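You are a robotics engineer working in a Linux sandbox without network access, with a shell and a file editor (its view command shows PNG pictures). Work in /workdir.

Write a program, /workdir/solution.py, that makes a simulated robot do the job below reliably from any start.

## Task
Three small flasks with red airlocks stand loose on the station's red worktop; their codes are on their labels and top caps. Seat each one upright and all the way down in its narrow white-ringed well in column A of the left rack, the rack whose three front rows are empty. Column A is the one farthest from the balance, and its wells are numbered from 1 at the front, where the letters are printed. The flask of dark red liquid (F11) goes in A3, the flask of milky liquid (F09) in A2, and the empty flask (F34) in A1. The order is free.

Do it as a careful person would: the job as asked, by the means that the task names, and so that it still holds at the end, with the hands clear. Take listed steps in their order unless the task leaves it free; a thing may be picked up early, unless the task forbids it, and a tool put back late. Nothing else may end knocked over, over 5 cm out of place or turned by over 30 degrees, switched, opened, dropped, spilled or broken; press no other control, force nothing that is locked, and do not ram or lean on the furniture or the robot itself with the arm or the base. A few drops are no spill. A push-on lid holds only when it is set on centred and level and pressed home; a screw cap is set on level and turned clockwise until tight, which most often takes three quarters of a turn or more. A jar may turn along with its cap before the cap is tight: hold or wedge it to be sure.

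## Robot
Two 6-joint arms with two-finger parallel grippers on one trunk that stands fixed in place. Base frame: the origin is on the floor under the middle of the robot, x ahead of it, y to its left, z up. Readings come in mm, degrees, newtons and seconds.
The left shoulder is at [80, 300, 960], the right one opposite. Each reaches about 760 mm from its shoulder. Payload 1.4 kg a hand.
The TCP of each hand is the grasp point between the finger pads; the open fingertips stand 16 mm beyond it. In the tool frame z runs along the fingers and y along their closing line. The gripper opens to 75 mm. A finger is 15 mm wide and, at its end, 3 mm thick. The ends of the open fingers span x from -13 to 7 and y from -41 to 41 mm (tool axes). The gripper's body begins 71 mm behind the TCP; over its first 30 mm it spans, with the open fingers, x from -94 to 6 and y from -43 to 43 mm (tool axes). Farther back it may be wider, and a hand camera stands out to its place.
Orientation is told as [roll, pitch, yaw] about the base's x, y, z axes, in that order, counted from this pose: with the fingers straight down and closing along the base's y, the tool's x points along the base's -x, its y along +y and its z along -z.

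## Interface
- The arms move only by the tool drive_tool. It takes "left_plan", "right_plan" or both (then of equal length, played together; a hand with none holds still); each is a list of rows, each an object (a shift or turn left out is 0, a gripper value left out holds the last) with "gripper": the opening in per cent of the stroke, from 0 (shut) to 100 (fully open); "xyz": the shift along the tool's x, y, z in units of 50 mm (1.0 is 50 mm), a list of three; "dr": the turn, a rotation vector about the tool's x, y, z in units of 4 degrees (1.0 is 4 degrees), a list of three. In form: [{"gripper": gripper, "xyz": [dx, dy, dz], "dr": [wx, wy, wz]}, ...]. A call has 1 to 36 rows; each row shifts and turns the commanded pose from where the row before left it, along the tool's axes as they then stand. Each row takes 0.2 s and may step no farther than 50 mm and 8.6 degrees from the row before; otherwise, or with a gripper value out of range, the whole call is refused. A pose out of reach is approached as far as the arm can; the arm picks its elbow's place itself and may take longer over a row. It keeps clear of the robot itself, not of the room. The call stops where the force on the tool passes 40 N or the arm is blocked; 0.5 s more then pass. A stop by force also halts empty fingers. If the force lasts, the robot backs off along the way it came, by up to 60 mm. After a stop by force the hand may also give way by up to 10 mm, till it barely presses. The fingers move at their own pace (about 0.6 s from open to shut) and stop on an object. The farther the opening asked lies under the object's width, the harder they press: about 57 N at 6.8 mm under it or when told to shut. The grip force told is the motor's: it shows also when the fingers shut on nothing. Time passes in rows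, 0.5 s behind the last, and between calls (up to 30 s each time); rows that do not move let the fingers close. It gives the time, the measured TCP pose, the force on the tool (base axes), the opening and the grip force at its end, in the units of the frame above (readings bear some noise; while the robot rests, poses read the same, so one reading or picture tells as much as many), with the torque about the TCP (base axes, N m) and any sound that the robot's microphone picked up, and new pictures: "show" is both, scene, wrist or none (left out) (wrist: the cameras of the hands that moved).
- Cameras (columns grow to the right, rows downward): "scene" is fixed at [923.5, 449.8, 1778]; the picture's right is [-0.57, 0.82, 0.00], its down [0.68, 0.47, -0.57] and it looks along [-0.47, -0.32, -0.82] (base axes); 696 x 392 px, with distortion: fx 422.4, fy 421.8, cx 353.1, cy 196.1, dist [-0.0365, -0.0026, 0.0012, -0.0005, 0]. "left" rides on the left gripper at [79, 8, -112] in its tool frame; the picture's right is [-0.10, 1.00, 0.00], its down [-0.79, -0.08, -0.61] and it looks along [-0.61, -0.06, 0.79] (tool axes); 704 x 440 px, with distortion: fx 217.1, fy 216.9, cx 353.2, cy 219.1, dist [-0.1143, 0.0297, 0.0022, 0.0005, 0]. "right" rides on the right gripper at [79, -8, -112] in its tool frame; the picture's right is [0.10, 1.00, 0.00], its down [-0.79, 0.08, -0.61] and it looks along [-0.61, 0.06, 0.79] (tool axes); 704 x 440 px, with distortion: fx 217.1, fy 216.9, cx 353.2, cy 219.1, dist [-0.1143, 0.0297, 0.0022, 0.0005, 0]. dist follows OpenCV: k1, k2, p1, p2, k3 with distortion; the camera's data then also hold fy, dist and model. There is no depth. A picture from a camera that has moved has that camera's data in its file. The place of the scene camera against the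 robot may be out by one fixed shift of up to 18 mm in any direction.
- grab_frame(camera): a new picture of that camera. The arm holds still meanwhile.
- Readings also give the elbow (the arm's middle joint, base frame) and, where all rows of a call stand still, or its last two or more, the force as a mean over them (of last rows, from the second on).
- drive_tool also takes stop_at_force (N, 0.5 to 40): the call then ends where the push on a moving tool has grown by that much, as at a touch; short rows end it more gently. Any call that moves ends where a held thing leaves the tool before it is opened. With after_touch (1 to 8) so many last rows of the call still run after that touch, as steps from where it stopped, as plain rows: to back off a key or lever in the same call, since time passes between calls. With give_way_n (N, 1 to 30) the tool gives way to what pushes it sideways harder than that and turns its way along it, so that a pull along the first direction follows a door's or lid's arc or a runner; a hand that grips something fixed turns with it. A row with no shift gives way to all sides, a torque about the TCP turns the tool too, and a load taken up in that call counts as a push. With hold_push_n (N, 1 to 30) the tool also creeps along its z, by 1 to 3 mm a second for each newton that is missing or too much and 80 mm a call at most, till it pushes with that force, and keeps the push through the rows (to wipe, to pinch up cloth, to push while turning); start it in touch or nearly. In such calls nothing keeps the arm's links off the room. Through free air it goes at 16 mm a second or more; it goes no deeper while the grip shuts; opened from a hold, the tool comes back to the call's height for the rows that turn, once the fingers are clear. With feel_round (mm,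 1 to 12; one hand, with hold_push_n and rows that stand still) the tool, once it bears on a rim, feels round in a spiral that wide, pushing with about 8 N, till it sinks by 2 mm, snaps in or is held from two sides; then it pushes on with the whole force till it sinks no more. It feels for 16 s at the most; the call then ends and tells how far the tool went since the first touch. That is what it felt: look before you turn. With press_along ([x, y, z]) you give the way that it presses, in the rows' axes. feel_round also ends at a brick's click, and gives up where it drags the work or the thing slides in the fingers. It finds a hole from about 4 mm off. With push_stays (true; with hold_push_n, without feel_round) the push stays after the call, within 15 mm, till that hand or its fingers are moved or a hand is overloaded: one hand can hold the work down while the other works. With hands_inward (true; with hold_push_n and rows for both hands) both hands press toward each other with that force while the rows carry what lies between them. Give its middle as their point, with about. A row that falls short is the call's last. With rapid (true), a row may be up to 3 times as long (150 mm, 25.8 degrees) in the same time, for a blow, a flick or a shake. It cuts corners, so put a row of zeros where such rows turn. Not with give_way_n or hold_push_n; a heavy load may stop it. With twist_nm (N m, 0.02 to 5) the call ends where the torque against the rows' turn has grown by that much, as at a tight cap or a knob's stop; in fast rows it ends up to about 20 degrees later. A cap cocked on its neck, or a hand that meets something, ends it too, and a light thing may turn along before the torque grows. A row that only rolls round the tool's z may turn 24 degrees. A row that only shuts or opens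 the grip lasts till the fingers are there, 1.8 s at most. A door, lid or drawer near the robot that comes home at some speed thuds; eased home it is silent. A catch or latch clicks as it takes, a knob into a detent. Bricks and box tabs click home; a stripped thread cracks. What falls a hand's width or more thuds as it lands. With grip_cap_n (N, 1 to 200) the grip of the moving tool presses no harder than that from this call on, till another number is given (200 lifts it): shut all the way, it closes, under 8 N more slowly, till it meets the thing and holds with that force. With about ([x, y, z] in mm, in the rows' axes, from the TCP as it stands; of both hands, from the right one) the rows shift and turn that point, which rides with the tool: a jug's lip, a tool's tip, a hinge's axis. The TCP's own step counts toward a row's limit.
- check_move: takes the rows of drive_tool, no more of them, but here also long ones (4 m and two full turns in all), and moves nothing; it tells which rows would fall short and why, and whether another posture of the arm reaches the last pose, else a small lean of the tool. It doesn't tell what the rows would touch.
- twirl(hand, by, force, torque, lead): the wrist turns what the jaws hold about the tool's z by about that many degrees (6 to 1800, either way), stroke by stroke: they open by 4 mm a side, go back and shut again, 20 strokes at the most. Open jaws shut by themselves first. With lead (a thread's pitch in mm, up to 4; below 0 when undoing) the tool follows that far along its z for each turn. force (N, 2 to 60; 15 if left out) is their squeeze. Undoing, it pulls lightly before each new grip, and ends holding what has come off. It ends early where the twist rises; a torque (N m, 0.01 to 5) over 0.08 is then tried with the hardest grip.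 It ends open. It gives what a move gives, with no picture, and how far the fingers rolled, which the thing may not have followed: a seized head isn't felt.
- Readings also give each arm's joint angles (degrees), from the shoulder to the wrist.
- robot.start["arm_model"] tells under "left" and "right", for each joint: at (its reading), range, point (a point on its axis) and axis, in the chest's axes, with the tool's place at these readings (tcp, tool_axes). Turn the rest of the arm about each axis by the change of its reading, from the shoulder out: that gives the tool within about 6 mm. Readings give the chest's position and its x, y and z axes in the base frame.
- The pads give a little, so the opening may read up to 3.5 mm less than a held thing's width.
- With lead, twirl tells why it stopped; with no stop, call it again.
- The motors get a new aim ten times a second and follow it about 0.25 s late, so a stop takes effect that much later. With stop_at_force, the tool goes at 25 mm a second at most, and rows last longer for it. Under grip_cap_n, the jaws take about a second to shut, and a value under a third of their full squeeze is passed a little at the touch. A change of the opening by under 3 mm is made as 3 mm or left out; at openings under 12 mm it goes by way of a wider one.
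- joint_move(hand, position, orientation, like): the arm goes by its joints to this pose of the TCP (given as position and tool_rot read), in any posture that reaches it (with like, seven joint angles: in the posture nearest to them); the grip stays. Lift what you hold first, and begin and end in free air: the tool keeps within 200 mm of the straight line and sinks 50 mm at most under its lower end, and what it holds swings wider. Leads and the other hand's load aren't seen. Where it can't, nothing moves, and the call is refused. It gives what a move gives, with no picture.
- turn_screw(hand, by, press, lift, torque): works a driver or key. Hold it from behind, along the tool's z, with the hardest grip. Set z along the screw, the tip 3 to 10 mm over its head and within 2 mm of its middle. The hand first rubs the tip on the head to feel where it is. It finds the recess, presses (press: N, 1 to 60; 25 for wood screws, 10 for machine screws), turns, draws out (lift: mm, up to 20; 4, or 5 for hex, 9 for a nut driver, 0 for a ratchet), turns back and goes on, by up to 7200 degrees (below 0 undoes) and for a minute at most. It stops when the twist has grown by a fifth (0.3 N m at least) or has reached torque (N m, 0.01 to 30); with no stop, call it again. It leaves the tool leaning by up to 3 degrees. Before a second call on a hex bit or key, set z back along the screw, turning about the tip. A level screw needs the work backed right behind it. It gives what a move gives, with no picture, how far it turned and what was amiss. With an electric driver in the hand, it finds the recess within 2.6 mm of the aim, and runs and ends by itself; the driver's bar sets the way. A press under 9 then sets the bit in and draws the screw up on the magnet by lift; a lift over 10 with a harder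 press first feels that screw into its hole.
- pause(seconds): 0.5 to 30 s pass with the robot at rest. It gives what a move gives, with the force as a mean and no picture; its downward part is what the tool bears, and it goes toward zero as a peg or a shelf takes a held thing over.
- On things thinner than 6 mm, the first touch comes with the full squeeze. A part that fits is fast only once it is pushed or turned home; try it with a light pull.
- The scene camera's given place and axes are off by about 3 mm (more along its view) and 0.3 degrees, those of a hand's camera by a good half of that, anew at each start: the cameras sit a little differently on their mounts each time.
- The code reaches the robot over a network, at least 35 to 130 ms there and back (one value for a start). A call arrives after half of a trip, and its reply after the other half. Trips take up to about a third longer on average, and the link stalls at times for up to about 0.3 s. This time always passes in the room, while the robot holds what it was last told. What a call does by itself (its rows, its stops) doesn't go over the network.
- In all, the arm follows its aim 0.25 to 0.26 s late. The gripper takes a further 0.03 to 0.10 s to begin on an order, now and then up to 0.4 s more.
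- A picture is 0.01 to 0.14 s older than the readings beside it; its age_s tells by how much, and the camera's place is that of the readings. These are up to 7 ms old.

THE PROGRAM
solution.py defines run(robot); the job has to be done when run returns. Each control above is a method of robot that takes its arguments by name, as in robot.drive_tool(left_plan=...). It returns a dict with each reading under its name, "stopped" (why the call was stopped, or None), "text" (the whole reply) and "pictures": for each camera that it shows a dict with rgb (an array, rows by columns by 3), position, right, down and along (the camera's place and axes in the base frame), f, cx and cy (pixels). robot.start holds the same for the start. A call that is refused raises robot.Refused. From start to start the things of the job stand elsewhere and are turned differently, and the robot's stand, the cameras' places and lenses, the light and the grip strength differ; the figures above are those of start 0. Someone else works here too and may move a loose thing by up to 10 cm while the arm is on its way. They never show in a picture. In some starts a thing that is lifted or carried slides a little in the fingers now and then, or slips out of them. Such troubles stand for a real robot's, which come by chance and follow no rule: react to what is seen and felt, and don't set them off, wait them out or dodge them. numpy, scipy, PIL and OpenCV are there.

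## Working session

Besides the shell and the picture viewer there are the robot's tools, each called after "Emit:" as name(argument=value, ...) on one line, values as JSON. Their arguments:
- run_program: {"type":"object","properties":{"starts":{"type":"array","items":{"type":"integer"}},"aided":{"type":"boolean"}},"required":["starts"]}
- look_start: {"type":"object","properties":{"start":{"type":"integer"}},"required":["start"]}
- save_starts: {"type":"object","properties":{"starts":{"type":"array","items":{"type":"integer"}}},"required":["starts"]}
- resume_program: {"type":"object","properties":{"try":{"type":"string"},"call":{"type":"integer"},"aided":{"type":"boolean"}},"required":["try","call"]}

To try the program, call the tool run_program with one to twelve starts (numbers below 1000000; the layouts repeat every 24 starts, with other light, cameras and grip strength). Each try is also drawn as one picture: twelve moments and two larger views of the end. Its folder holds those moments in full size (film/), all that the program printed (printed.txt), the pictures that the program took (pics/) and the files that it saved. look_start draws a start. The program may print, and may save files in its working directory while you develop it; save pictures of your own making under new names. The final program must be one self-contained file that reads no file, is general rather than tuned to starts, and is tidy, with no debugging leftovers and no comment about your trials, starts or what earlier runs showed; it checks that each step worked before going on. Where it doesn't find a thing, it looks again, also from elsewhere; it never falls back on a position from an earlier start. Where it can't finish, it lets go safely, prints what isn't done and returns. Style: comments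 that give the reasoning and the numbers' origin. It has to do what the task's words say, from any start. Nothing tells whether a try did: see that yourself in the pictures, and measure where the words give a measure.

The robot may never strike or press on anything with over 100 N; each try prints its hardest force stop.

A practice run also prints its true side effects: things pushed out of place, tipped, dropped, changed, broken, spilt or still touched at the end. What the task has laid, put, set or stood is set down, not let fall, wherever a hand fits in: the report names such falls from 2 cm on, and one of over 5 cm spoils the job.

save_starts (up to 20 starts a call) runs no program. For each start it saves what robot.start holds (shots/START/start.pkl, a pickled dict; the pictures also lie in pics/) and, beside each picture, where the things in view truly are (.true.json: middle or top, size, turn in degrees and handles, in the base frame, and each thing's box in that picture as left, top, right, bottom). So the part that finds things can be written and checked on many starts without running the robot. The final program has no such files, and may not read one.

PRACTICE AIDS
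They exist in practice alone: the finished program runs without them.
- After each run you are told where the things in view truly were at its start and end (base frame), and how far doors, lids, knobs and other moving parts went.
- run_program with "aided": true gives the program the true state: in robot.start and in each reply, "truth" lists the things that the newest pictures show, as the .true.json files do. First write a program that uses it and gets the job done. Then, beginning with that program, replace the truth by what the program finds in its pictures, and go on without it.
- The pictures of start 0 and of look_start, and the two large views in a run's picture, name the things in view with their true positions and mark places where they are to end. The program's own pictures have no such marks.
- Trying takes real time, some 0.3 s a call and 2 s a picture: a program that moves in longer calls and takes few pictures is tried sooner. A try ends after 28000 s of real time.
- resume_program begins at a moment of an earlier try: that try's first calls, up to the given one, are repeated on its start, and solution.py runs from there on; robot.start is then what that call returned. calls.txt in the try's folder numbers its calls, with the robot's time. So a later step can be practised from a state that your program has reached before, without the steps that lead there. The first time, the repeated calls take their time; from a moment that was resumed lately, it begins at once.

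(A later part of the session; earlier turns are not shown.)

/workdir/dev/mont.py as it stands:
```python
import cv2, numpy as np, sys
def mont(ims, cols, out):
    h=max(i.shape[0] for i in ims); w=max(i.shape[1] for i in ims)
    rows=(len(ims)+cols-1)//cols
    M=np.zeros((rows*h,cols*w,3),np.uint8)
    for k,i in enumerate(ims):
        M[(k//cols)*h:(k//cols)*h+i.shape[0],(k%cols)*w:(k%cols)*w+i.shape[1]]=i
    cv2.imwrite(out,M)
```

```bash
cd /workdir; cat > dev/kin.py <<'E'
import numpy as np
from scipy.spatial.transform import Rotation as Rot
from scipy.optimize import least_squares
DOWN=np.diag([-1.,1.,-1.])
def rotv(v): return Rot.from_rotvec(np.asarray(v,float)).as_matrix()
def logr(R): return Rot.from_matrix(R).as_rotvec()
def rpy2R(rpy): return Rot.from_euler('xyz',rpy,degrees=True).as_matrix()@DOWN
def R2rpy(R): return Rot.from_matrix(R@DOWN).as_euler('xyz',degrees=True)
def toolR(az,pitch,roll=0):
    """fingers point along azimuth az, pitch degrees below the horizontal"""
    return Rot.from_euler('z',az,degrees=True).as_matrix()@Rot.from_euler('y',pitch-90,degrees=True).as_matrix()@DOWN@Rot.from_euler('z',roll,degrees=True).as_matrix()
class Model:
    def __init__(s,start,side):
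        m=start['arm_model'][side]; c=np.array(start['chest position'])
        s.at=np.array(m['at']); s.rng=np.array(m['range']); s.pt=np.array(m['point'])+c; s.ax=np.array(m['axis'])
        s.tcp=np.array(m['tcp'])+c; s.R=np.array(m['tool_axes']).T
        s.J=[0,1,3,4,5,6]
    def fk(s,q,full=False):
        R=np.eye(3); t=np.zeros(3); pts=[];axs=[]
        for j in s.J:
            pts.append(R@s.pt[j]+t); axs.append(R@s.ax[j])
            Rj=rotv(s.ax[j]/np.linalg.norm(s.ax[j])*np.radians(q[j]-s.at[j]))
            t=t+R@(s.pt[j]-Rj@s.pt[j]); R=R@Rj
        if full: return R@s.tcp+t,R@s.R,np.array(pts),np.array(axs)
        return R@s.tcp+t,R@s.R
    def ik(s,p,R,q0=None):
        q0=np.array(s.at if q0 is None else q0,float)
        def f(x):
            q=q0.copy(); q[s.J]=x; pp,RR=s.fk(q); return np.r_[pp-p,200*logr(RR@R.T)]
        lo,hi=s.rng[s.J,0].copy(),s.rng[s.J,1].copy(); lo[2]=14
        r=least_squares(f,np.clip(q0[s.J],lo+.1,hi-.1),bounds=(lo,hi))
        q=q0.copy(); q[s.J]=r.x; return q,np.linalg.norm(r.fun)
E
python3 - <<'E'
import sys,pickle; sys.path.insert(0,'dev')
from kin import *
np.set_printoptions(precision=1,suppress=True,linewidth=150)
st=pickle.load(open('shots/0/start.pkl','rb')); M=Model(st,'left')
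s23=pickle.load(open('shots/23/start.pkl','rb')); print(M.fk(s23['left_joint angles'])[0],s23['left_position'],R2rpy(M.fk(s23['left_joint angles'])[1]),s23['left_tool_rot'])
for z in [1013,1046,1120,1150]:
    print('z',z)
    for r in [240,260,300,350,400,470,540,615,655,690,720,750]:
        ok=[]
        for th in range(-10,95,5):
            q,e=M.ik(np.array([60+r,300,z]),toolR(0,th))
            if e<0.5: ok.append((th,q))
        print(' r',r,(ok[0][0],ok[-1][0],ok[0][1][[1,3,4]],ok[-1][1][[1,3,4]]) if ok else None)
E
```

```text
[380.1 406.4 889.7] [380.4, 406.7, 889.6] [-0.4 -0.2 -0.7] [-0.4, -0.3, -0.7]
z 1013
 r 240 (0, 90, array([-84.2, 171.8,   2.4]), array([ 2.9, 94.1, 83. ]))
 r 260 (0, 90, array([-72.6, 172.3,  -9.6]), array([ 7.4, 89.2, 83.4]))
 r 300 (-5, 90, array([-47.1, 175. , -42.8]), array([16.5, 78.1, 85.4]))
 r 350 (-10, 85, array([-14.7, 171.2, -76.5]), array([23.8, 67.4, 83.8]))
 r 400 (-10, 80, array([ -1.1, 161. , -79.9]), array([32.1, 54.6, 83.2]))
 r 470 (-10, 70, array([ 12.3, 145.2, -77.5]), array([42., 39., 79.]))
 r 540 (-10, 55, array([ 23.8, 127.9, -71.6]), array([42.9, 42. , 60.1]))
 r 615 (-10, 40, array([ 35.9, 107. , -62.9]), array([47.6, 41.6, 40.8]))
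 r 655 (-10, 35, array([ 43. ,  94.2, -57.1]), array([62.2, 17.3, 45.5]))
 r 690 (-10, 25, array([ 49.8,  81.3, -51.1]), array([58.4, 32.5, 24.1]))
 r 720 (-10, 15, array([ 56.6,  68.3, -44.9]), array([59.8, 38.2,  6.9]))
 r 750 (-10, 5, array([ 65.2,  51.4, -36.6]), array([66.7, 33.9, -5.7]))
z 1046
 r 240 (-10, 85, array([-88. , 173.6,  -5.6]), array([-0.2, 88.9, 86.2]))
 r 260 (-10, 85, array([-75.6, 174.4, -18.8]), array([ 4.2, 84.4, 86.4]))
 r 300 (-10, 85, array([-50.4, 172.8, -42.5]), array([13.4, 73.6, 87.9]))
 r 350 (-10, 80, array([-26.6, 166.5, -59.8]), array([20.8, 63.7, 85.6]))
 r 400 (-10, 75, array([-10.7, 157.4, -66.7]), array([29.1, 51.6, 84.3]))
 r 470 (-10, 65, array([  5.3, 142.5, -67.8]), array([38.5, 38. , 78.5]))
 r 540 (-10, 50, array([ 18.3, 125.7, -64. ]), array([38.5, 43.9, 57.6]))
 r 615 (-10, 35, array([ 31.7, 104.9, -56.7]), array([43. , 45.3, 36.6]))
 r 655 (-10, 30, array([ 39.3,  92.1, -51.4]), array([53.5, 30. , 36.5]))
 r 690 (-10, 20, array([ 46.5,  79.1, -45.7]), array([53.7, 38. , 18.4]))
 r 720 (-10, 15, array([ 53.7,  65.8, -39.5]), array([66. , 18.4, 20.6]))
 r 750 (-10, 0, array([ 63.1,  47.9, -31. ]), array([ 64.3,  35.9, -10.2]))
z 1120
 r 240 (-10, 65, array([-76.3, 157. ,  -0.7]), array([-11.6,  82.2,  84.3]))
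 r 260 (-10, 65, array([-69.4, 157.4,  -8. ]), array([-7.6, 79.1, 83.5]))
 r 300 (-10, 65, array([-55.1, 156.5, -21.4]), array([ 0.8, 71.3, 82.9]))
 r 350 (-10, 65, array([-37.9, 152.4, -34.4]), array([12.6, 57.7, 84.6]))
 r 400 (-10, 60, array([-23. , 145.6, -42.6]), array([19.8, 49.8, 80.4]))
 r 470 (-10, 50, array([ -5.5, 133. , -47.4]), array([26.2, 45.1, 68.7]))
 r 540 (-10, 40, array([  9.5, 117.3, -46.8]), array([34. , 38.9, 57.1]))
 r 615 (-10, 25, array([ 24.8,  97. , -41.8]), array([37.6, 44.7, 32.7]))
 r 655 (-10, 20, array([ 33.4,  83.8, -37.3]), array([47.7, 31.2, 31.1]))
 r 690 (-10, 10, array([ 41.8,  70. , -31.8]), array([49. , 38.3, 12.8]))
 r 720 (-10, 5, array([ 50.4,  54.8, -25.3]), array([62.4, 17.5, 15.2]))
 r 750 (-10, -10, array([ 64.3,  28.7, -13. ]), array([ 64.3,  28.7, -13. ]))
z 1150
 r 240 (-10, 60, array([-72.1, 149.9,   2.2]), array([-12.1,  75.9,  86.2]))
 r 260 (-10, 60, array([-66.3, 150.3,  -4. ]), array([-8.3, 73. , 85.3]))
 r 300 (-10, 60, array([-54.1, 149.5, -15.4]), array([-0. , 65.6, 84.5]))
 r 350 (-10, 60, array([-39. , 145.9, -26.8]), array([11.9, 51.9, 86.1]))
 r 400 (-10, 55, array([-25.1, 139.7, -34.6]), array([18.8, 45. , 81.2]))
 r 470 (-10, 45, array([ -8. , 127.9, -39.9]), array([24.3, 42.8, 67.9]))
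 r 540 (-10, 35, array([  7.3, 112.7, -40. ]), array([31.4, 39. , 54.6]))
 r 615 (-10, 25, array([ 23.1,  92.4, -35.5]), array([49.9, 14. , 51. ]))
 r 655 (-10, 15, array([ 32.1,  78.9, -31.1]), array([44.8, 33.8, 26.4]))
 r 690 (-10, 5, array([ 41.1,  64.4, -25.5]), array([47.2, 39.2,  8.6]))
 r 720 (-10, 0, array([ 50.8,  47.3, -18.1]), array([60.7, 18.5, 10.8]))
 r 750 None
```

```bash
cd /workdir; cat > dev/xbase.py <<'E'
import pickle
np.set_printoptions(precision=1,suppress=True,linewidth=150)
LOG=[]
def rec(tag,r,**kw):
    LOG.append(dict(tag=tag,r=r,**kw)); return r
def save():
    pickle.dump(LOG,open('log.pkl','wb'))
class Arm:
    def __init__(s,robot,side):
        s.robot=robot; s.side=side; s.r=robot.start; s.M=Model(robot.start,side) if 'arm_model' in robot.start else None
        s.p,s.R=s.read()
    def read(s): return np.array(s.r[s.side+'_position']),rpy2R(s.r[s.side+'_tool_rot'])
    def go(s,p,R=None,step=30,turn=6,grip=None,show=None,hold=0,tag='',**kw):
        p=np.array(p,float); R=s.R if R is None else R
        w=logr(s.R.T@R); n=max(1,int(np.ceil(max(np.linalg.norm(p-s.p)/step,np.degrees(np.linalg.norm(w))/turn))))
        rows=[]
        for k in range(n):
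            Rk=s.R@rotv(w*k/n)
            rows.append({'xyz':list(map(float,Rk.T@(p-s.p)/n/50)),'dr':list(map(float,np.degrees(w)/n/4))})
        rows+=[{'xyz':[0,0,0]} for _ in range(hold)]
        if grip is not None: rows[0]['gripper']=grip
        if show: kw['show']=show
        s.r=s.robot.drive_tool(**{s.side+'_plan':rows},**kw); s.p,s.R=p,R
        rec(tag,s.r,cmd=(p,R),side=s.side)
        pp,RR=s.read()
        print(tag,s.side,'t',s.r['time_s'],'cmd',p,'err',pp-p,'rot',np.degrees(logr(RR@R.T)),'F',s.r[s.side+'_ft_force'],'w',s.r[s.side+'_width'],s.r['stopped'])
        return s.r
def polar(side,r,az,z):
    return np.array([60+r*np.cos(np.radians(az)),(300 if side=='left' else -300)+r*np.sin(np.radians(az)),z])
E
cat > dev/x1.py <<'E'
def run(robot):
    import os; print(os.getcwd(), os.listdir('.'), os.path.exists('/workdir/dev'))
    rec('start',robot.start)
    L=Arm(robot,'left')
    try:
        L.go(L.p+[0,0,110],tag='up'); print(L.r['text']); print(L.r.keys())
        L.go(L.p,tag='still'); L.go(L.p,tag='still')
        L.go(polar('left',260,0,1200),toolR(0,48),tag='hi',show='both')
        L.go(L.p,tag='still'); L.go(L.p,tag='still')
        for r,az,z,th in [(260,-25,1200,48),(260,-45,1200,48),(260,15,1200,48),(300,0,1140,60),(400,0,1160,50),(470,0,1140,40),(470,0,1160,30),(540,7,1140,30),(540,7,1200,25),(612,12,1140,18),(400,12,1150,18),(300,-10,1150,25),(300,-10,1300,30)]:
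            L.go(polar('left',r,az,z),toolR(az,th),tag='v',show='wrist',hold=1)
        print(L.r['text']); print(L.r.get('truth'))
        r=robot.check_move(left_plan=[{'xyz':[0,0,20]}]); print(r)
        r=robot.grab_frame(camera='scene'); print(r.keys()); rec('g',r)
    finally: save()
E
cat dev/kin.py dev/xbase.py dev/x1.py > solution.py
```

```text
(no output)
```

Emit:
run_program(starts=[0], aided=true)

```text
start 0: the program ran to its end; ended at 29 s after 21 calls; force stops 0; side effects: none; picture: runs/006_start0/film.png
truly, at the start (base frame, mm): small fermentation flask middle [516.0, -97.0, 939.0], turned -30.0 degrees; left rack well A3 top [659.0, 430.0, 893.0], turned -45.0 degrees; small fermentation flask middle [407.0, 46.0, 939.0], turned -70.0 degrees; left rack well A2 top [596.0, 367.0, 893.0], turned -45.0 degrees; small fermentation flask middle [379.0, 195.0, 939.0], turned 19.0 degrees; left rack well A1 top [533.0, 304.0, 893.0], turned -45.0 degrees; left coolant valve middle [416.0, 390.0, 890.0], turned to 0.0 degrees (shut 0.0, open 90.0); airlock middle [375.0, 206.0, 1041.0], turned 19.0 degrees; vent cap middle [375.0, 206.0, 1076.0], turned 19.0 degrees; left rack cable middle [500.0, 433.0, 907.0]; airlock middle [522.0, -88.0, 1041.0], turned -30.0 degrees; airlock middle [417.0, 49.0, 1044.0], turned -70.0 degrees; vent cap middle [522.0, -88.0, 1077.0], turned -30.0 degrees; vent cap middle [417.0, 49.0, 1082.0], turned -70.0 degrees
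truly, at the end (base frame, mm): small fermentation flask middle [516.0, -97.0, 939.0], turned -30.0 degrees; left rack well A3 top [659.0, 430.0, 893.0], turned -45.0 degrees; small fermentation flask middle [407.0, 46.0, 939.0], turned -70.0 degrees; left rack well A2 top [596.0, 367.0, 893.0], turned -45.0 degrees; small fermentation flask middle [379.0, 195.0, 939.0], turned 19.0 degrees; left rack well A1 top [533.0, 304.0, 893.0], turned -45.0 degrees; vent cap middle [375.0, 206.0, 1076.0], turned 19.0 degrees; airlock middle [375.0, 206.0, 1041.0], turned 19.0 degrees; airlock middle [522.0, -88.0, 1041.0], turned -30.0 degrees; vent cap middle [417.0, 49.0, 1082.0], turned -70.0 degrees; vent cap middle [522.0, -88.0, 1077.0], turned -30.0 degrees; airlock middle [417.0, 49.0, 1044.0], turned -70.0 degrees; left coolant valve middle [416.0, 390.0, 890.0], turned to 0.0 degrees (shut 0.0, open 90.0)
truly, parts that move: left coolant valve turns from 0 (shut) to 90 (open) degrees: 0 at the start, 0 to 0 on the way, 0 at the end
, 'yaw': -70.0, 'tilt': 0, 'foot_top_z': [999.0, 1089.0]}, {'name': 'left coolant valve', 'centre': [416.0, 390.0, 890.0], 'handles': [[412.0, 394.0, 891.0]], 'moves': 'turns', 'axis': [0.0, 0.0, 1.0], 'pivot': [438.0, 368.0, 890.0], 'now': 0.0, 'shut_open': [0.0, 90.0]}]
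{'stopped': None, 'text': 'left hand would fall short: row 1 (row 1: the arm is stretched; short by 631.0 mm and 0.0 degrees; no clear posture reaches the last pose from here)', 'left hand would fall short': 'row 1 (row 1: the arm is stretched; short by 631.0 mm and 0.0 degrees; no clear posture reaches the last pose from here)', 'truth': [{'name': 'small fermentation flask', 'centre': [516.0, -97.0, 939.0], 'size': [58.0, 80.0, 159.0], 'yaw': -30.0, 'tilt': 0, 'foot_top_z': [860.0, 1019.0]}, {'name': 'left rack well A3', 'top': [659.0, 430.0, 893.0], 'size': [64.0, 64.0], 'yaw': -45.0}, {'name': 'small fermentation flask', 'centre': [407.0, 46.0, 939.0], 'size': [58.0, 80.0, 159.0], 'yaw': -70.0, 'tilt': 0, 'foot_top_z': [860.0, 1019.0]}, {'name': 'left rack well A2', 'top': [596.0, 367.0, 893.0], 'size': [64.0, 64.0], 'yaw': -45.0}, {'name': 'small fermentation flask', 'centre': [379.0, 195.0, 939.0], 'size': [58.0, 80.0, 159.0], 'yaw': 19.0, 'tilt': 0, 'foot_top_z': [860.0, 1019.0]}, {'name': 'left rack well A1', 'top': [533.0, 304.0, 893.0], 'size': [64.0, 64.0], 'yaw': -45.0}, {'name': 'vent cap', 'centre': [375.0, 206.0, 1076.0], 'size': [32.0, 32.0, 22.0], 'yaw': 19.0, 'tilt': 0, 'foot_top_z': [1065.0, 1087.0]}, {'name': 'airlock', 'centre': [375.0, 206.0, 1041.0], 'size': [44.0, 44.0, 83.0], 'yaw': 19.0, 'tilt': 0, 'foot_top_z': [999.0, 1082.0]}, {'name': 'airlock', 'centre': [522.0, -88.0, 1041.0], 'size': [44.0, 44.0, 84.0], 'yaw': -30.0, 'tilt': 0, 'foot_top_z': [999.0, 1083.0]}, {'name': 'vent cap', 'centre': [417.0, 49.0, 1082.0], 'size': [32.0, 32.0, 22.0], 'yaw': -70.0, 'tilt': 0, 'foot_top_z': [1071.0, 1093.0]}, {'name': 'vent cap', 'centre': [522.0, -88.0, 1077.0], 'size': [32.0, 32.0, 22.0], 'yaw': -30.0, 'tilt': 0, 'foot_top_z': [1066.0, 1088.0]}, {'name':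 'airlock', 'centre': [417.0, 49.0, 1044.0], 'size': [44.0, 44.0, 89.0], 'yaw': -70.0, 'tilt': 0, 'foot_top_z': [999.0, 1089.0]}, {'name': 'left coolant valve', 'centre': [416.0, 390.0, 890.0], 'handles': [[412.0, 394.0, 891.0]], 'moves': 'turns', 'axis': [0.0, 0.0, 1.0], 'pivot': [438.0, 368.0, 890.0], 'now': 0.0, 'shut_open': [0.0, 90.0]}], 'pictures': {}}
dict_keys(['stopped', 'text', 'taken', 'truth', 'pictures'])
```

```bash
cd /workdir; ls runs/006_start0 runs/006_start0/pics | head -70 | tr '\n' ' '; cut -c1-260 runs/006_start0/printed.txt | head -70; head -c 600 runs/006_start0/calls.txt
```

```text
runs/006_start0: calls.txt film film.png log.pkl pics printed.txt solution.py  runs/006_start0/pics: 000_left.json 000_left.png 000_right.json 000_right.png 000_scene.json 000_scene.png 004_left.json 004_left.png 004_scene.json 004_scene.png 007_left.json 007_left.png 008_left.json 008_left.png 009_left.json 009_left.png 011_left.json 011_left.png 012_left.json 012_left.png 013_left.json 013_left.png 014_left.json 014_left.png 016_left.json 016_left.png 017_left.json 017_left.png 018_left.json 018_left.png 019_left.json 019_left.png 021_left.json 021_left.png 022_left.json 022_left.png 024_scene.json 024_scene.png /workdir/runs/006_start0 ['.link', 'solution.py', 'printed.txt', 'pics'] True
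up left t 1.4 cmd [306.8 300.1 994.1] err [-0.7  0.8 -2.2] rot [0.  0.8 0.1] F [-1.2, -0.4, -2.0] w 75.0 None
time_s: 1.4
left_position: [306.1, 300.9, 991.9]
left_tool_rot: [-0.4, 0.5, 0.0]
left_ft_force: [-1.2, -0.4, -2.0]
left_wrist_torque: [0.05, -0.07, 0.05]
left_width: 75.0
left_gripper_force: 0.1
left_joint angles: [-0.4, 4.4, 0.0, 97.4, 78.7, 89.6, -0.4]
left_elbow: [99.9, 299.8, 1223.0]
right_position: [396.0, -303.1, 884.1]
right_tool_rot: [-0.4, 0.3, 0.0]
right_ft_force: [-0.1, 0.8, 0.5]
right_wrist_torque: [0.0, 0.02, -0.01]
right_width: 75.0
right_gripper_force: 0.1
right_joint angles: [-0.3, 26.8, 0.0, 93.4, 60.0, 90.4, -0.3]
right_elbow: [198.9, -301.0, 1196.0]
left joints allow a turn about the tool's z of: [120.0, -120.0]
chest position: [0.0, -0.1, 960.1]
chest axes: [[1.0, 0.0, 0.0], [0.0, 1.0, 0.0], [0.0, 0.0, 1.0]]
dict_keys(['stopped', 'text', 'time_s', 'left_position', 'left_tool_rot', 'left_ft_force', 'left_wrist_torque', 'left_width', 'left_gripper_force', 'left_joint angles', 'left_elbow', 'right_position', 'right_tool_rot', 'right_ft_force', 'right_wrist_torque', '
still left t 2.1 cmd [306.8 300.1 994.1] err [-0.6  0.5 -2.2] rot [0.  0.8 0.1] F [0.6, 0.2, -2.2] w 75.0 None
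still left t 2.9 cmd [306.8 300.1 994.1] err [-0.6  0.5 -2.2] rot [0.  0.8 0.1] F [0.0, 0.1, -2.1] w 75.0 None
hi left t 4.9 cmd [ 320.  300. 1200.] err [ 1.4  0.3 -1.7] rot [ 0.1  0.5 -0.1] F [-2.0, -0.8, -6.4] w 75.0 None
still left t 5.7 cmd [ 320.  300. 1200.] err [ 1.4  0.5 -1.5] rot [ 0.1  0.5 -0.1] F [-0.7, 0.1, -3.9] w 75.0 None
still left t 6.4 cmd [ 320.  300. 1200.] err [ 1.4  0.5 -1.4] rot [ 0.1  0.5 -0.1] F [0.7, 0.0, -2.8] w 75.0 None
v left t 8.2 cmd [ 295.6  190.1 1200. ] err [-0.3  1.  -3. ] rot [0.  0.4 0.3] F [-1.0, 1.1, -3.7] w 75.0 None
v left t 9.8 cmd [ 243.8  116.2 1200. ] err [-2.  -0.2 -1.7] rot [-0.1  0.2 -0.1] F [0.3, 1.9, -3.9] w 75.0 None
v left t 12.8 cmd [ 311.1  367.3 1200. ] err [-4.  -0.5 -3.6] rot [ 0.1  0.6 -0.6] F [-0.9, -1.7, -2.2] w 75.0 None
v left t 14.3 cmd [ 360.  300. 1140.] err [-1.9 -0.4  0.1] rot [ 0.  -0.1  0.1] F [-2.8, 1.1, -3.1] w 75.0 None
v left t 15.9 cmd [ 460.  300. 1160.] err [-1.6  0.7 -0.6] rot [0.1 0.  0.1] F [1.1, -0.4, 1.9] w 75.0 None
v left t 17.3 cmd [ 530.  300. 1140.] err [-3.3  0.3  5.3] rot [ 0.1 -0.5 -0. ] F [2.0, 0.0, 3.4] w 75.0 None
v left t 18.5 cmd [ 530.  300. 1160.] err [ 0.1  0.8 -2.9] rot [ 0.1  0.4 -0. ] F [-0.4, -0.2, -0.2] w 75.0 None
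v left t 20.0 cmd [ 596.   365.8 1140. ] err [-0.8 -1.1  2. ] rot [ 0.2 -0.4 -0.2] F [-2.9, -1.1, -1.7] w 75.0 None
v left t 21.2 cmd [ 596.   365.8 1200. ] err [-1.7 -1.4  0.4] rot [ 0.1 -0.6 -0.2] F [-5.0, -1.5, -5.4] w 75.0 None
v left t 22.8 cmd [ 658.6  427.2 1140. ] err [-2.8 -2.7  3.2] rot [ 0.1  0.  -0.2] F [-0.9, 0.4, 0.2] w 75.0 None
v left t 25.2 cmd [ 451.3  383.2 1150. ] err [ 3.6 -0.9  2. ] rot [ 0.2 -0.6 -0.3] F [2.2, 1.0, 2.1] w 75.0 None
v left t 27.2 cmd [ 355.4  247.9 1150. ] err [ 2.4 -1.8 -0.2] rot [-0.  -0.5 -0. ] F [0.3, 1.2, -0.3] w 75.0 None
v left t 28.9 cmd [ 355.4  247.9 1300. ] err [-2.4  0.7  1.1] rot [-0.1 -0.5 -0.1] F [-2.1, 0.1, -6.1] w 75.0 None
time_s: 28.9
left_position: [353.0, 248.6, 1301.1]
left_tool_rot: [0.0, -60.5, -10.1]
left_ft_force: [-2.1, 0.1, -6.1]
left_wrist_torque: [-0.01, -0.04, -0.05]
left_width: 75.0
left_gripper_force: 0.2
left_joint angles: [9.9, -1.0, 0.0, 36.7, 83.8, 89.9, -0.1]
left_elbow: [75.1, 297.0, 1224.0]
right_position: [396.0, -303.0, 884.1]
right_tool_rot: [-0.4, 0.3, 0.0]
right_ft_force: [0.3, 0.0, 0.0]
right_wrist_torque: [0.03, 0.02, -0.04]
right_width: 75.0
right_gripper_force: 0.2
right_joint angles: [-0.3, 26.8, 0.0, 93.4, 60.1, 90.4, -0.3]
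right_elbow: [198.9, -301.0, 1196.0]
left joints allow a turn about the tool's z of: [120.0, -120.0]
chest position: [0.0, -0.1, 960.1]
chest axes: [[1.0, 0.0, 0.0], [0.0, 1.0, 0.0], [0.0, 0.0, 1.0]]
[{'name': 'small fermentation flask', 'centre': [516.0, -97.0, 939.0], 'size': [58.0, 80.0, 159.0], 'yaw': -30.0, 'tilt': 0, 'foot_top_z': [860.0, 1019.0]}, {'name': 'left rack well A3', 'top': [659.0, 430.0, 893.0], 'size': [64.0, 64.0], 'yaw': -45.0}, {'name
{'stopped': None, 'text': 'left hand would fall short: row 1 (row 1: the arm is stretched; short by 631.0 mm and 0.0 degrees; no clear posture reaches the last pose from here)', 'left hand would fall short': 'row 1 (row 1: the arm is stretched; short by 631.0 
dict_keys(['stopped', 'text', 'taken', 'truth', 'pictures'])
1 1.4 s drive_tool
2 2.1 s drive_tool
3 2.9 s drive_tool
4 4.9 s drive_tool
5 5.7 s drive_tool
6 6.4 s drive_tool
7 8.2 s drive_tool
8 9.8 s drive_tool
9 12.8 s drive_tool
10 14.3 s drive_tool
11 15.9 s drive_tool
12 17.3 s drive_tool
13 18.5 s drive_tool
14 20.0 s drive_tool
15 21.2 s drive_tool
16 22.8 s drive_tool
17 25.2 s drive_tool
18 27.2 s drive_tool
19 28.9 s drive_tool
20 29.0 s check_move
21 29.1 s grab_frame
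```

```bash
cd /workdir; python3 - <<'E'
import sys,glob; sys.path.insert(0,'dev')
from mont import *
fs=sorted(glob.glob('runs/006_start0/pics/*_left.png'))[1:]
ims=[]
for f in fs[:1]+fs[1:3]+fs[4:13]:
    im=cv2.imread(f)[::-1,::-1].copy(); cv2.putText(im,f[-12:-9],(5,25),0,0.8,(0,255,255),2); ims.append(im)
mont(ims,3,'dev/a.png')
E
```

```text
(no output)
```

View /workdir/dev/a.png

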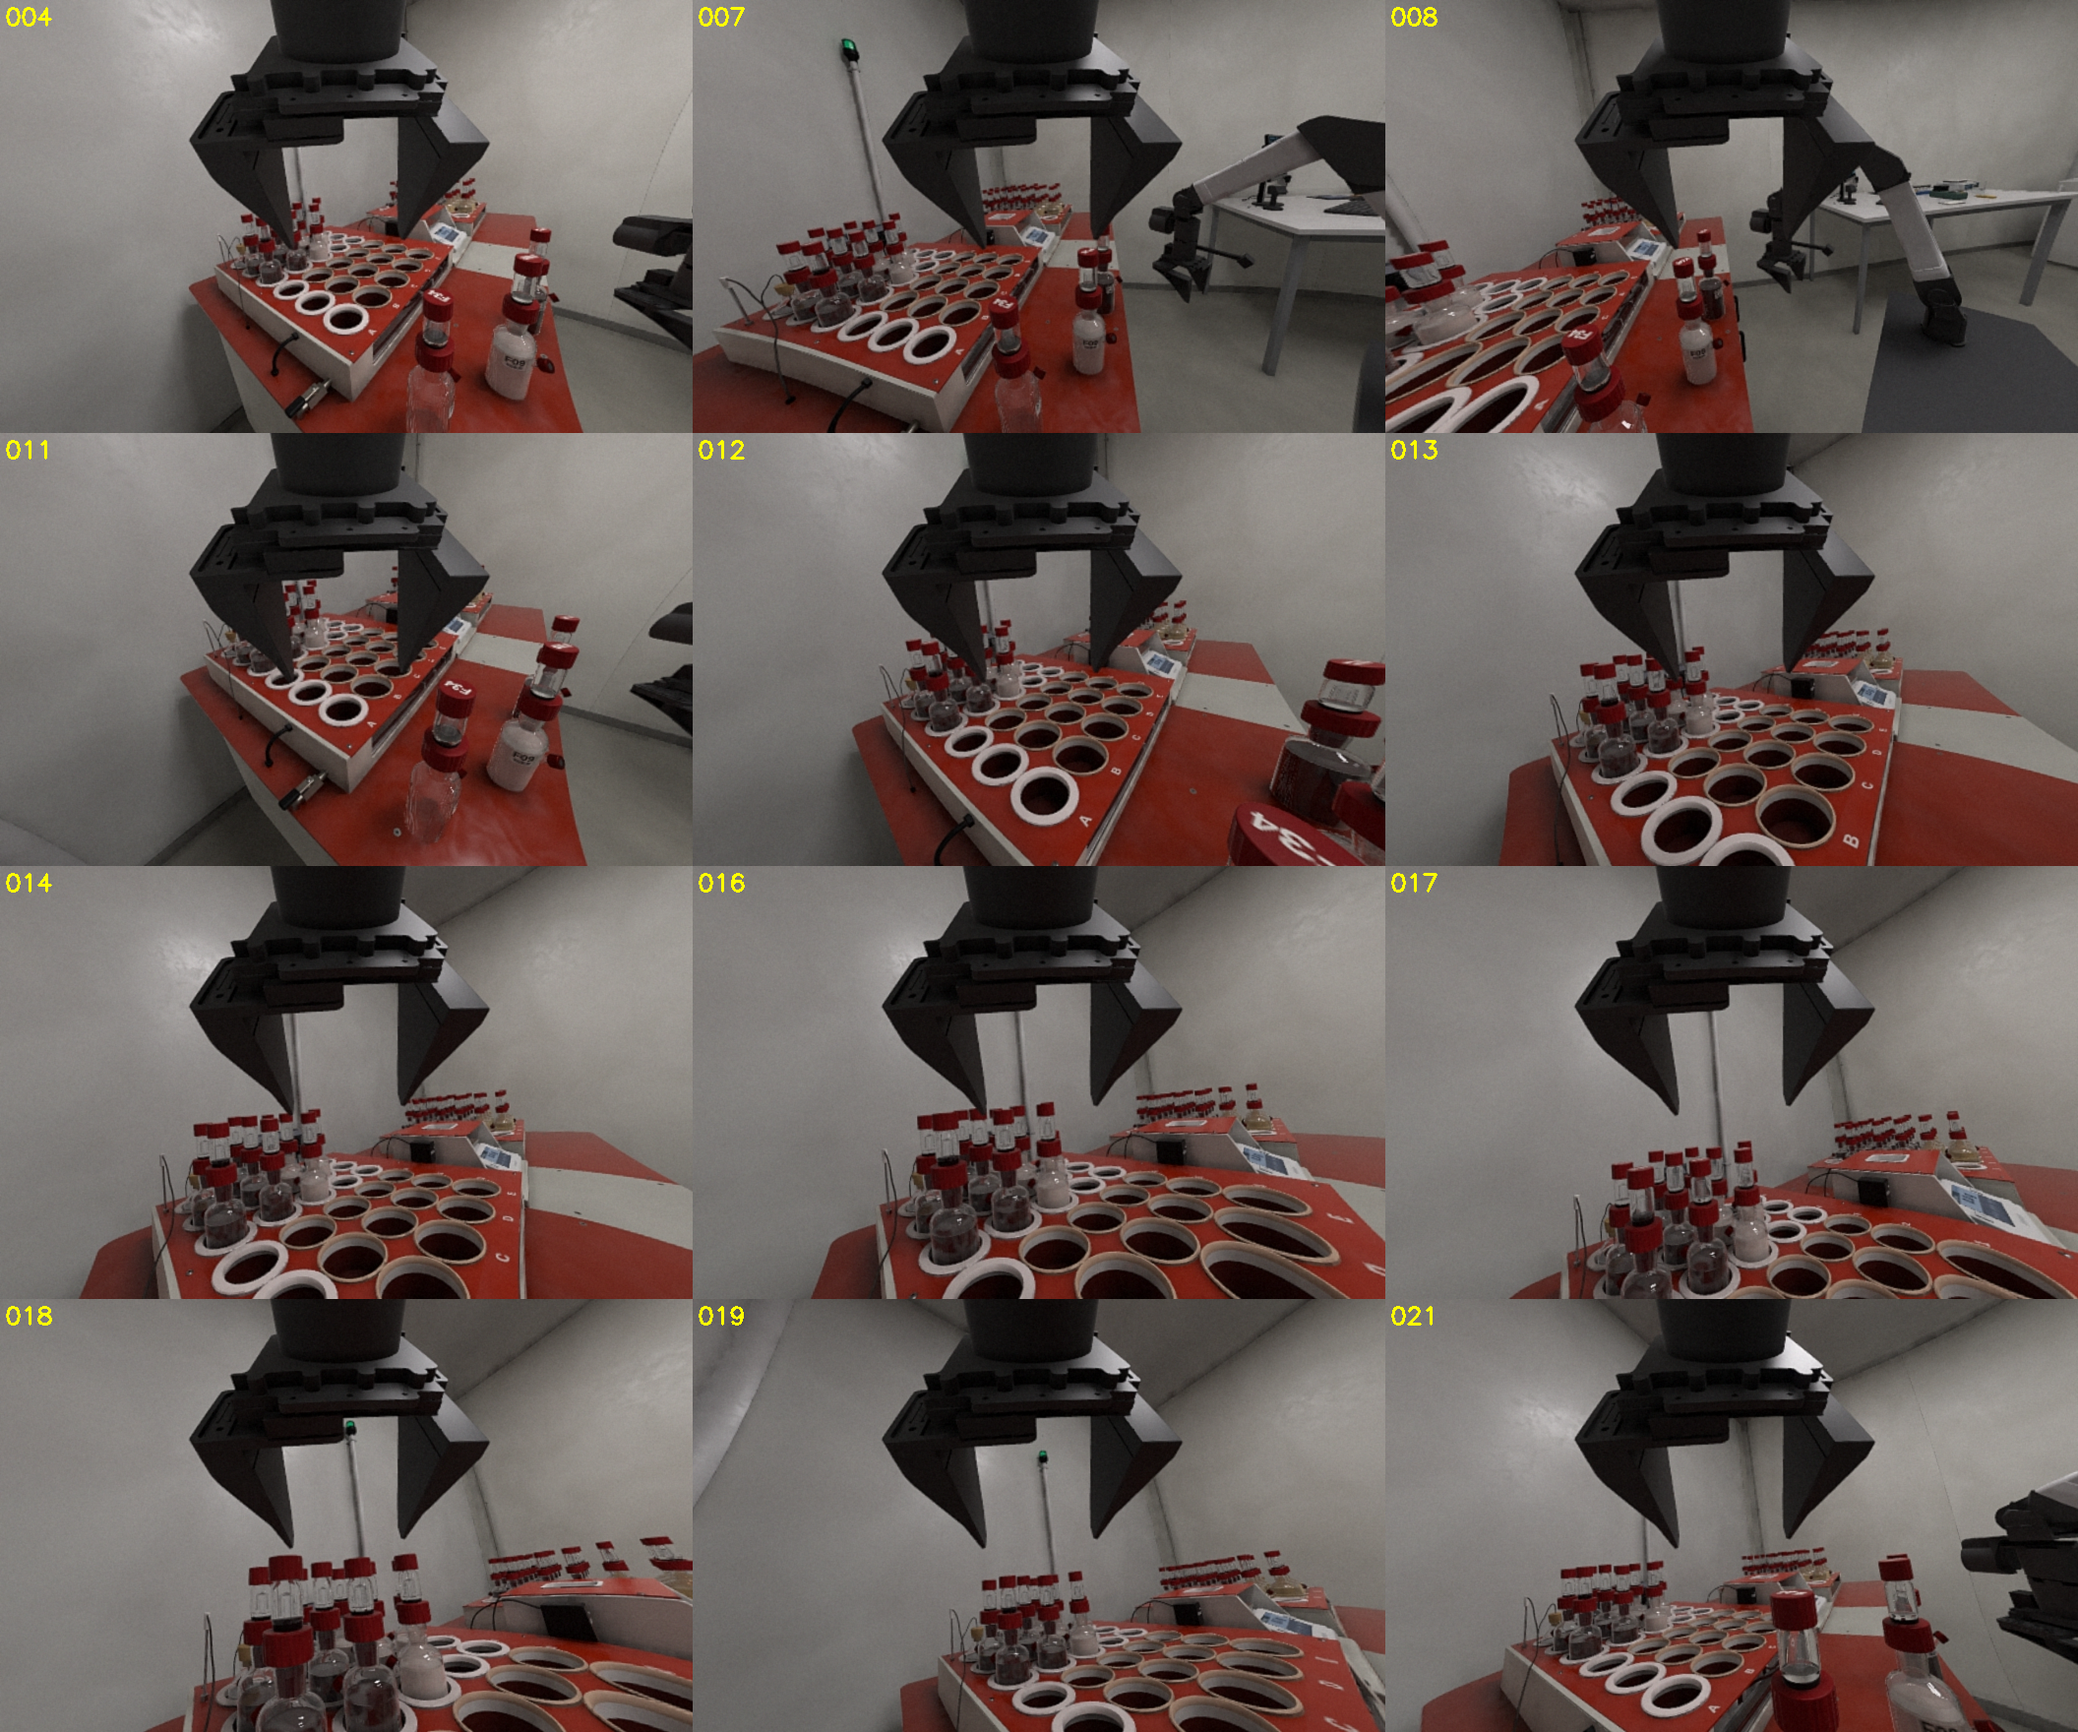

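```bash
cd /workdir; cat >> dev/mont.py <<'E'
def crop(f,x0,y0,x1,y1,k,flip=True,g=0.7):
    im=cv2.imread(f) if isinstance(f,str) else f
    if flip: im=im[::-1,::-1]
    im=(255*(im[y0:y1,x0:x1]/255.)**g).astype(np.uint8)
    return cv2.resize(im,None,fx=k,fy=k,interpolation=cv2.INTER_CUBIC)
E
python3 - <<'E'
import sys,glob; sys.path.insert(0,'dev')
from mont import *
mont([crop('runs/006_start0/pics/013_left.png',160,250,540,440,4),crop('runs/006_start0/pics/016_left.png',200,290,580,440,4)],1,'dev/a.png')
E
```

```text
(no output)
```

View /workdir/dev/a.png

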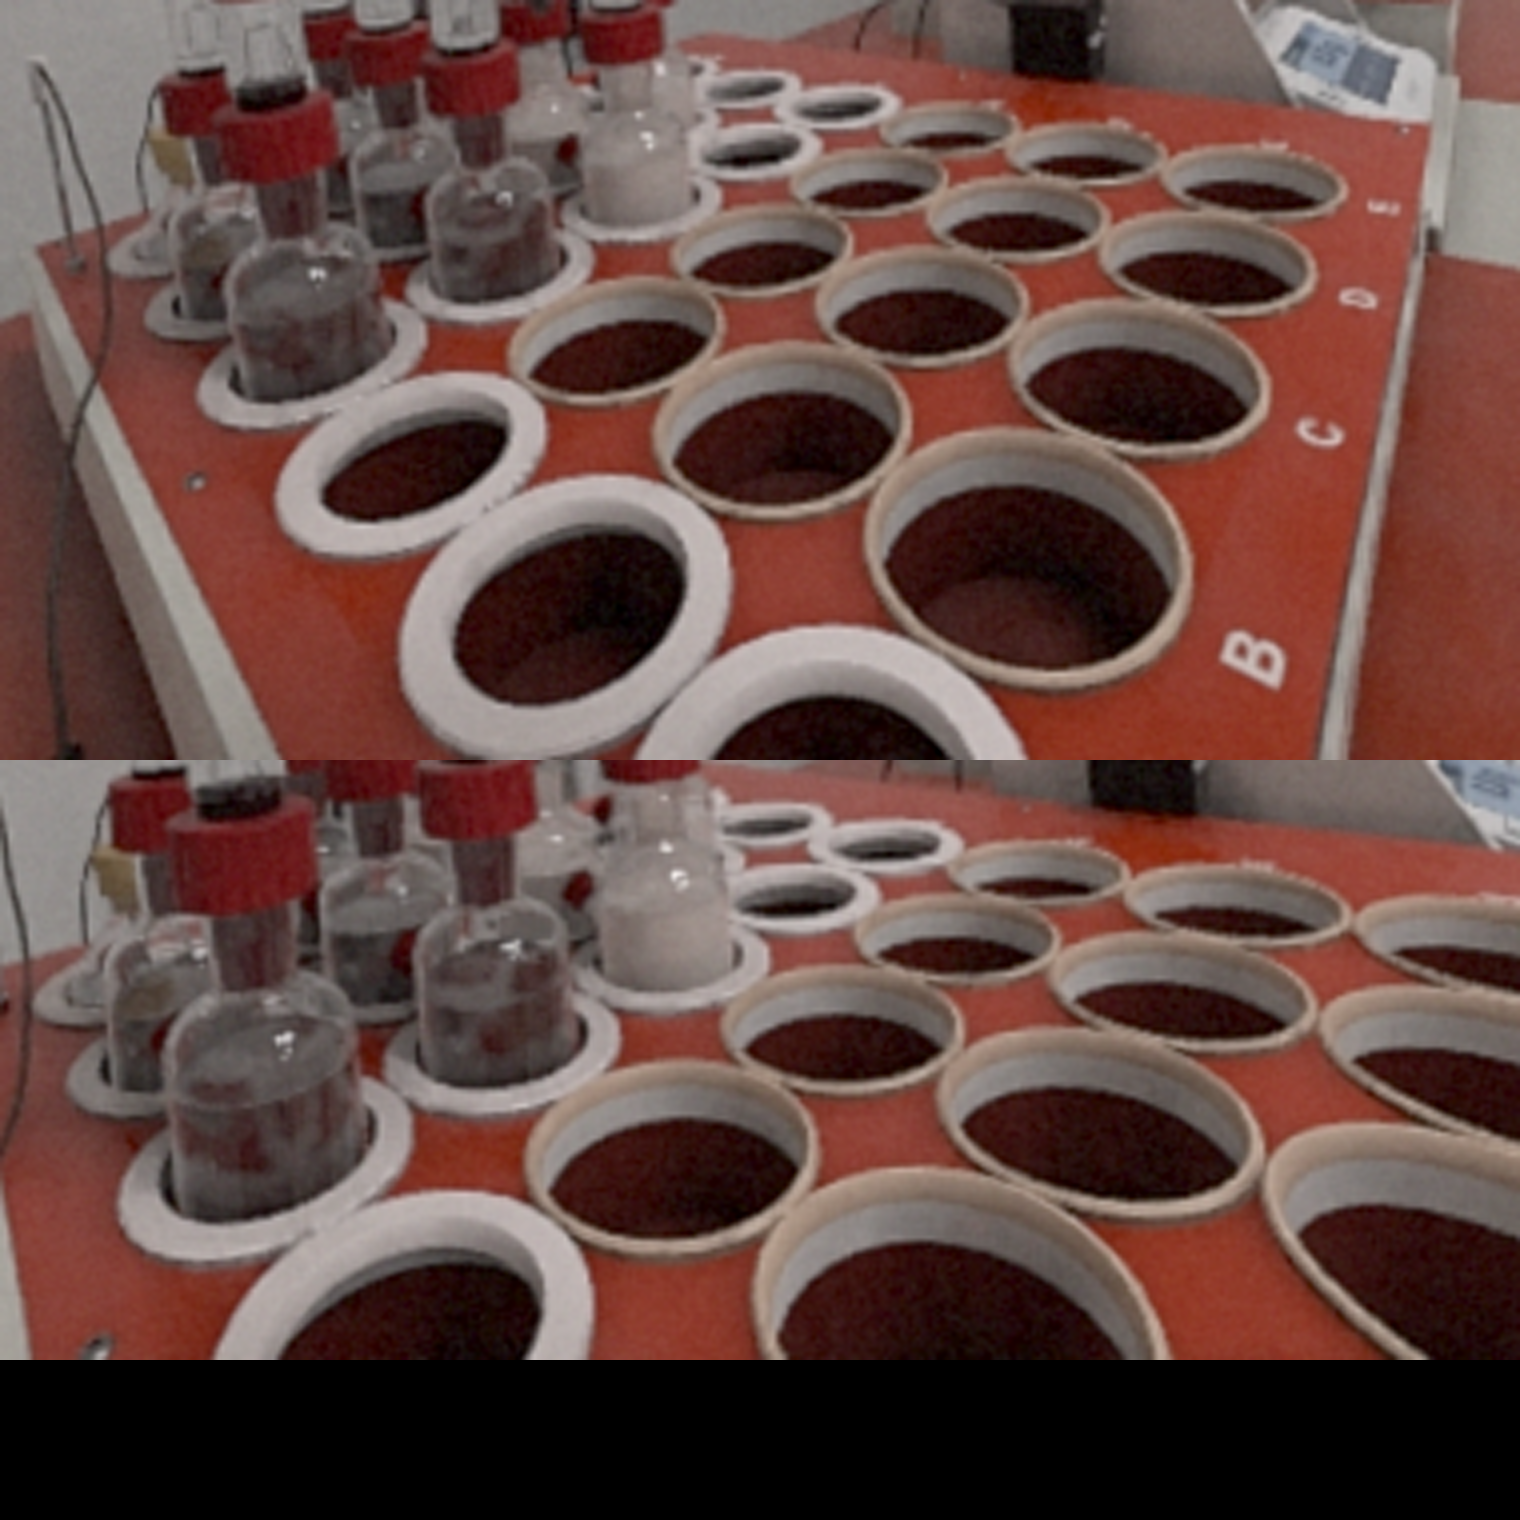

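```bash
cd /workdir; cat > dev/vis0.py <<'E'
import numpy as np, cv2, pickle, json
from kin import *
class Cam:
    def __init__(s,p):
        s.rgb=p['rgb']; s.C=np.array(p['position'],float); R=np.array([p['right'],p['down'],p['along']]).T
        u,_,vt=np.linalg.svd(R); s.R=u@vt
        s.f=np.array([p['f'],p['fy']]); s.c=np.array([p['cx'],p['cy']]); s.k=np.array(p['dist']); s.h,s.w=s.rgb.shape[:2]
        s.C0,s.R0=s.C.copy(),s.R.copy()
    def proj(s,X,C=None,R=None):
        C=s.C if C is None else C; R=s.R if R is None else R
        P=(X-C)@R; z=np.maximum(P[...,2],1e-3); x=P[...,0]/z; y=P[...,1]/z; r2=x*x+y*y
        ok=(P[...,2]>1)&(r2<(6 if s.f[0]<300 else 2)); r2=np.minimum(r2,20)
        k1,k2,p1,p2,k3=s.k; g=1+r2*(k1+r2*(k2+r2*k3))
        uv=np.stack([x*g+2*p1*x*y+p2*(r2+2*x*x),y*g+p1*(r2+2*y*y)+2*p2*x*y],-1)*s.f+s.c
        return uv,ok&(uv[...,0]>1)&(uv[...,0]<s.w-2)&(uv[...,1]>1)&(uv[...,1]<s.h-2)
    def ray(s,uv):
        K=np.array([[s.f[0],0,s.c[0]],[0,s.f[1],s.c[1]],[0,0,1]])
        xy=cv2.undistortPointsIter(np.asarray(uv,float).reshape(-1,1,2),K,s.k,None,None,(3,50,1e-9)).reshape(-1,2)
        d=np.c_[xy,np.ones(len(xy))]@s.R.T; return d/np.linalg.norm(d,axis=1,keepdims=True)
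def sample(im,uv):
    sh=uv.shape[:-1]; u=uv.reshape(-1,2).astype(np.float32); n=len(u); pad=(-n)%256
    u=np.r_[u,np.zeros((pad,2),np.float32)].reshape(-1,256,2)
    o=cv2.remap(im,u[...,0],u[...,1],cv2.INTER_LINEAR,borderMode=cv2.BORDER_REPLICATE)
    return o.reshape((-1,)+im.shape[2:])[:n].reshape(sh+im.shape[2:])
def truth_rack(s):
    l=s%24
    if l==23: return np.array([692.,238.]),0.
    if l in(10,14): return np.array([568.6,339.2]),45.
    return np.array([533.2,303.8]),45.
def rack2base(X,o,a):
    R=Rot.from_euler('z',a,degrees=True).as_matrix(); return X@R.T+np.r_[o,0]
E
python3 - <<'E'
import sys; sys.path.insert(0,'dev')
from vis0 import *
from mont import *
# for scene views: find z, scoring ring brightness
t=np.linspace(0,2*np.pi,48,endpoint=False)
res=[]
for s in range(40):
    st=pickle.load(open(f'shots/{s}/start.pkl','rb')); c=Cam(st['pictures']['scene']); G=cv2.GaussianBlur(c.rgb[...,1].astype(np.float32),(0,0),0.7)
    o,a=truth_rack(s)
    P=np.concatenate([np.c_[89*i+41*np.cos(t),-89*j+41*np.sin(t),0*t] for i in range(3) for j in range(5)])
    Q=np.concatenate([np.c_[89*i+89*.5+8*np.cos(t),-89*j-44.5+8*np.sin(t),0*t-3] for i in range(2) for j in range(4)])
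    def f(x,ret=False):
        u,ok=c.proj(rack2base(P,o,a)+x); v,ok2=c.proj(rack2base(Q,o,a)+x)
        return -(sample(G,u)[ok].mean()-sample(G,v)[ok2].mean())
    g=[np.array([x,y,z]) for x in range(-24,25,6) for y in range(-24,25,6) for z in range(925,985,6)]
    x=min(g,key=f)
    from scipy.optimize import minimize
    r=minimize(f,x,method='Nelder-Mead',options=dict(initial_simplex=np.r_[[x],x+3*np.eye(3)]))
    res.append(r.x); print(s,r.x.round(1),round(r.fun),end=' | ')
print(); print(np.median(res,0),np.mean(res,0),np.std(res,0))
E
```

```text
0 [ 24.   -5.8 930.1] -52 | 1 [ 63.6  -3.  951.6] -45 | 2 [  3.1   9.2 958.5] -71 | 3 [ 16.   -4.2 954.6] -41 | 4 [ 48.6  18.4 941.9] -67 | 5 [ -5.5   6.6 953.9] -55 | 6 [ -8.6  39.  940.5] -49 | 7 [  5.6 -13.9 948.6] -109 | 8 [-23.3 -41.7 944.7] -57 | 9 [ 5.000e-01 -8.500e+00  9.598e+02] -88 | 10 [-11.   55.  944.3] -68 | 11 [-12.8  13.8 966.1] -59 | 12 [ 24.3  -4.1 925.2] -56 | 13 [-45.2 -69.7 916.8] -59 | 14 [ 36.3  16.8 952.6] -51 | 15 [  6.2  -6.5 958.9] -44 | 16 [-26.4  67.6 939.8] -82 | 17 [  1.2  10.6 948.5] -36 | 18 [-25.5  31.8 924.6] -60 | 19 [ 39.4  17.2 933.5] -65 | 20 [-16.1  37.6 939.9] -51 | 21 [-18.6  19.2 919.6] -43 | 22 [  4.5 -18.9 959.4] -47 | 23 [ 30.9  33.4 937.4] -47 | 24 [-22.5  24.8 931.7] -45 | 25 [-25.1   2.9 953. ] -37 | 26 [-28.1  64.5 949.6] -95 | 27 [  6.2 -23.9 925.5] -53 | 28 [ 19.   13.5 934.2] -51 | 29 [-53.8   3.6 957.4] -64 | 30 [-28.7  58.8 956.4] -78 | 31 [-1.090e+01 -2.000e-01  9.568e+02] -65 | 32 [ -5.9  34.4 930.9] -49 | 33 [-39.5 -17.2 968.4] -57 | 34 [-42.9 -55.  920.7] -61 | 35 [-11.2   1.  963.7] -44 | 36 [-12.7 -43.9 954.6] -56 | 37 [ -3.6  68.5 952.6] -82 | 38 [ 38.2 -22.6 931.6] -48 | 39 [-30.9 -66.4 909.4] -54 | 
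[ -7.2586682    5.0946178  946.56747509] [ -3.52972717   6.06625125 943.67884302] [26.69744082 33.64714025 14.72652581]
```

```bash
cd /workdir; python3 - <<'E'
import sys; sys.path.insert(0,'dev')
from vis0 import *
from mont import *
ims=[]
for s in [20,2]:
    st=pickle.load(open(f'shots/{s}/start.pkl','rb')); c=Cam(st['pictures']['scene'])
    o,a=truth_rack(s)
    U,V=np.meshgrid(np.arange(560,-340,-1.),np.arange(200,-700,-1.),indexing='ij')
    u,ok=c.proj(rack2base(np.stack([U,V,0*U+955],-1),o,a)); im=sample(c.rgb,u)[...,::-1].copy()
    im=(255*(im/255.)**.7).astype(np.uint8)
    for k in range(0,900,100):
        cv2.line(im,(k,0),(k,900),(0,255,255),1); cv2.line(im,(0,k+60),(900,k+60),(0,255,255),1)
        cv2.putText(im,str(200-k),(k+2,12),0,.4,(0,255,255)); cv2.putText(im,str(500-k),(2,k+58),0,.4,(0,255,255))
    ims.append(im)
mont(ims,2,'dev/a.png')
E
```

```text
(no output)
```

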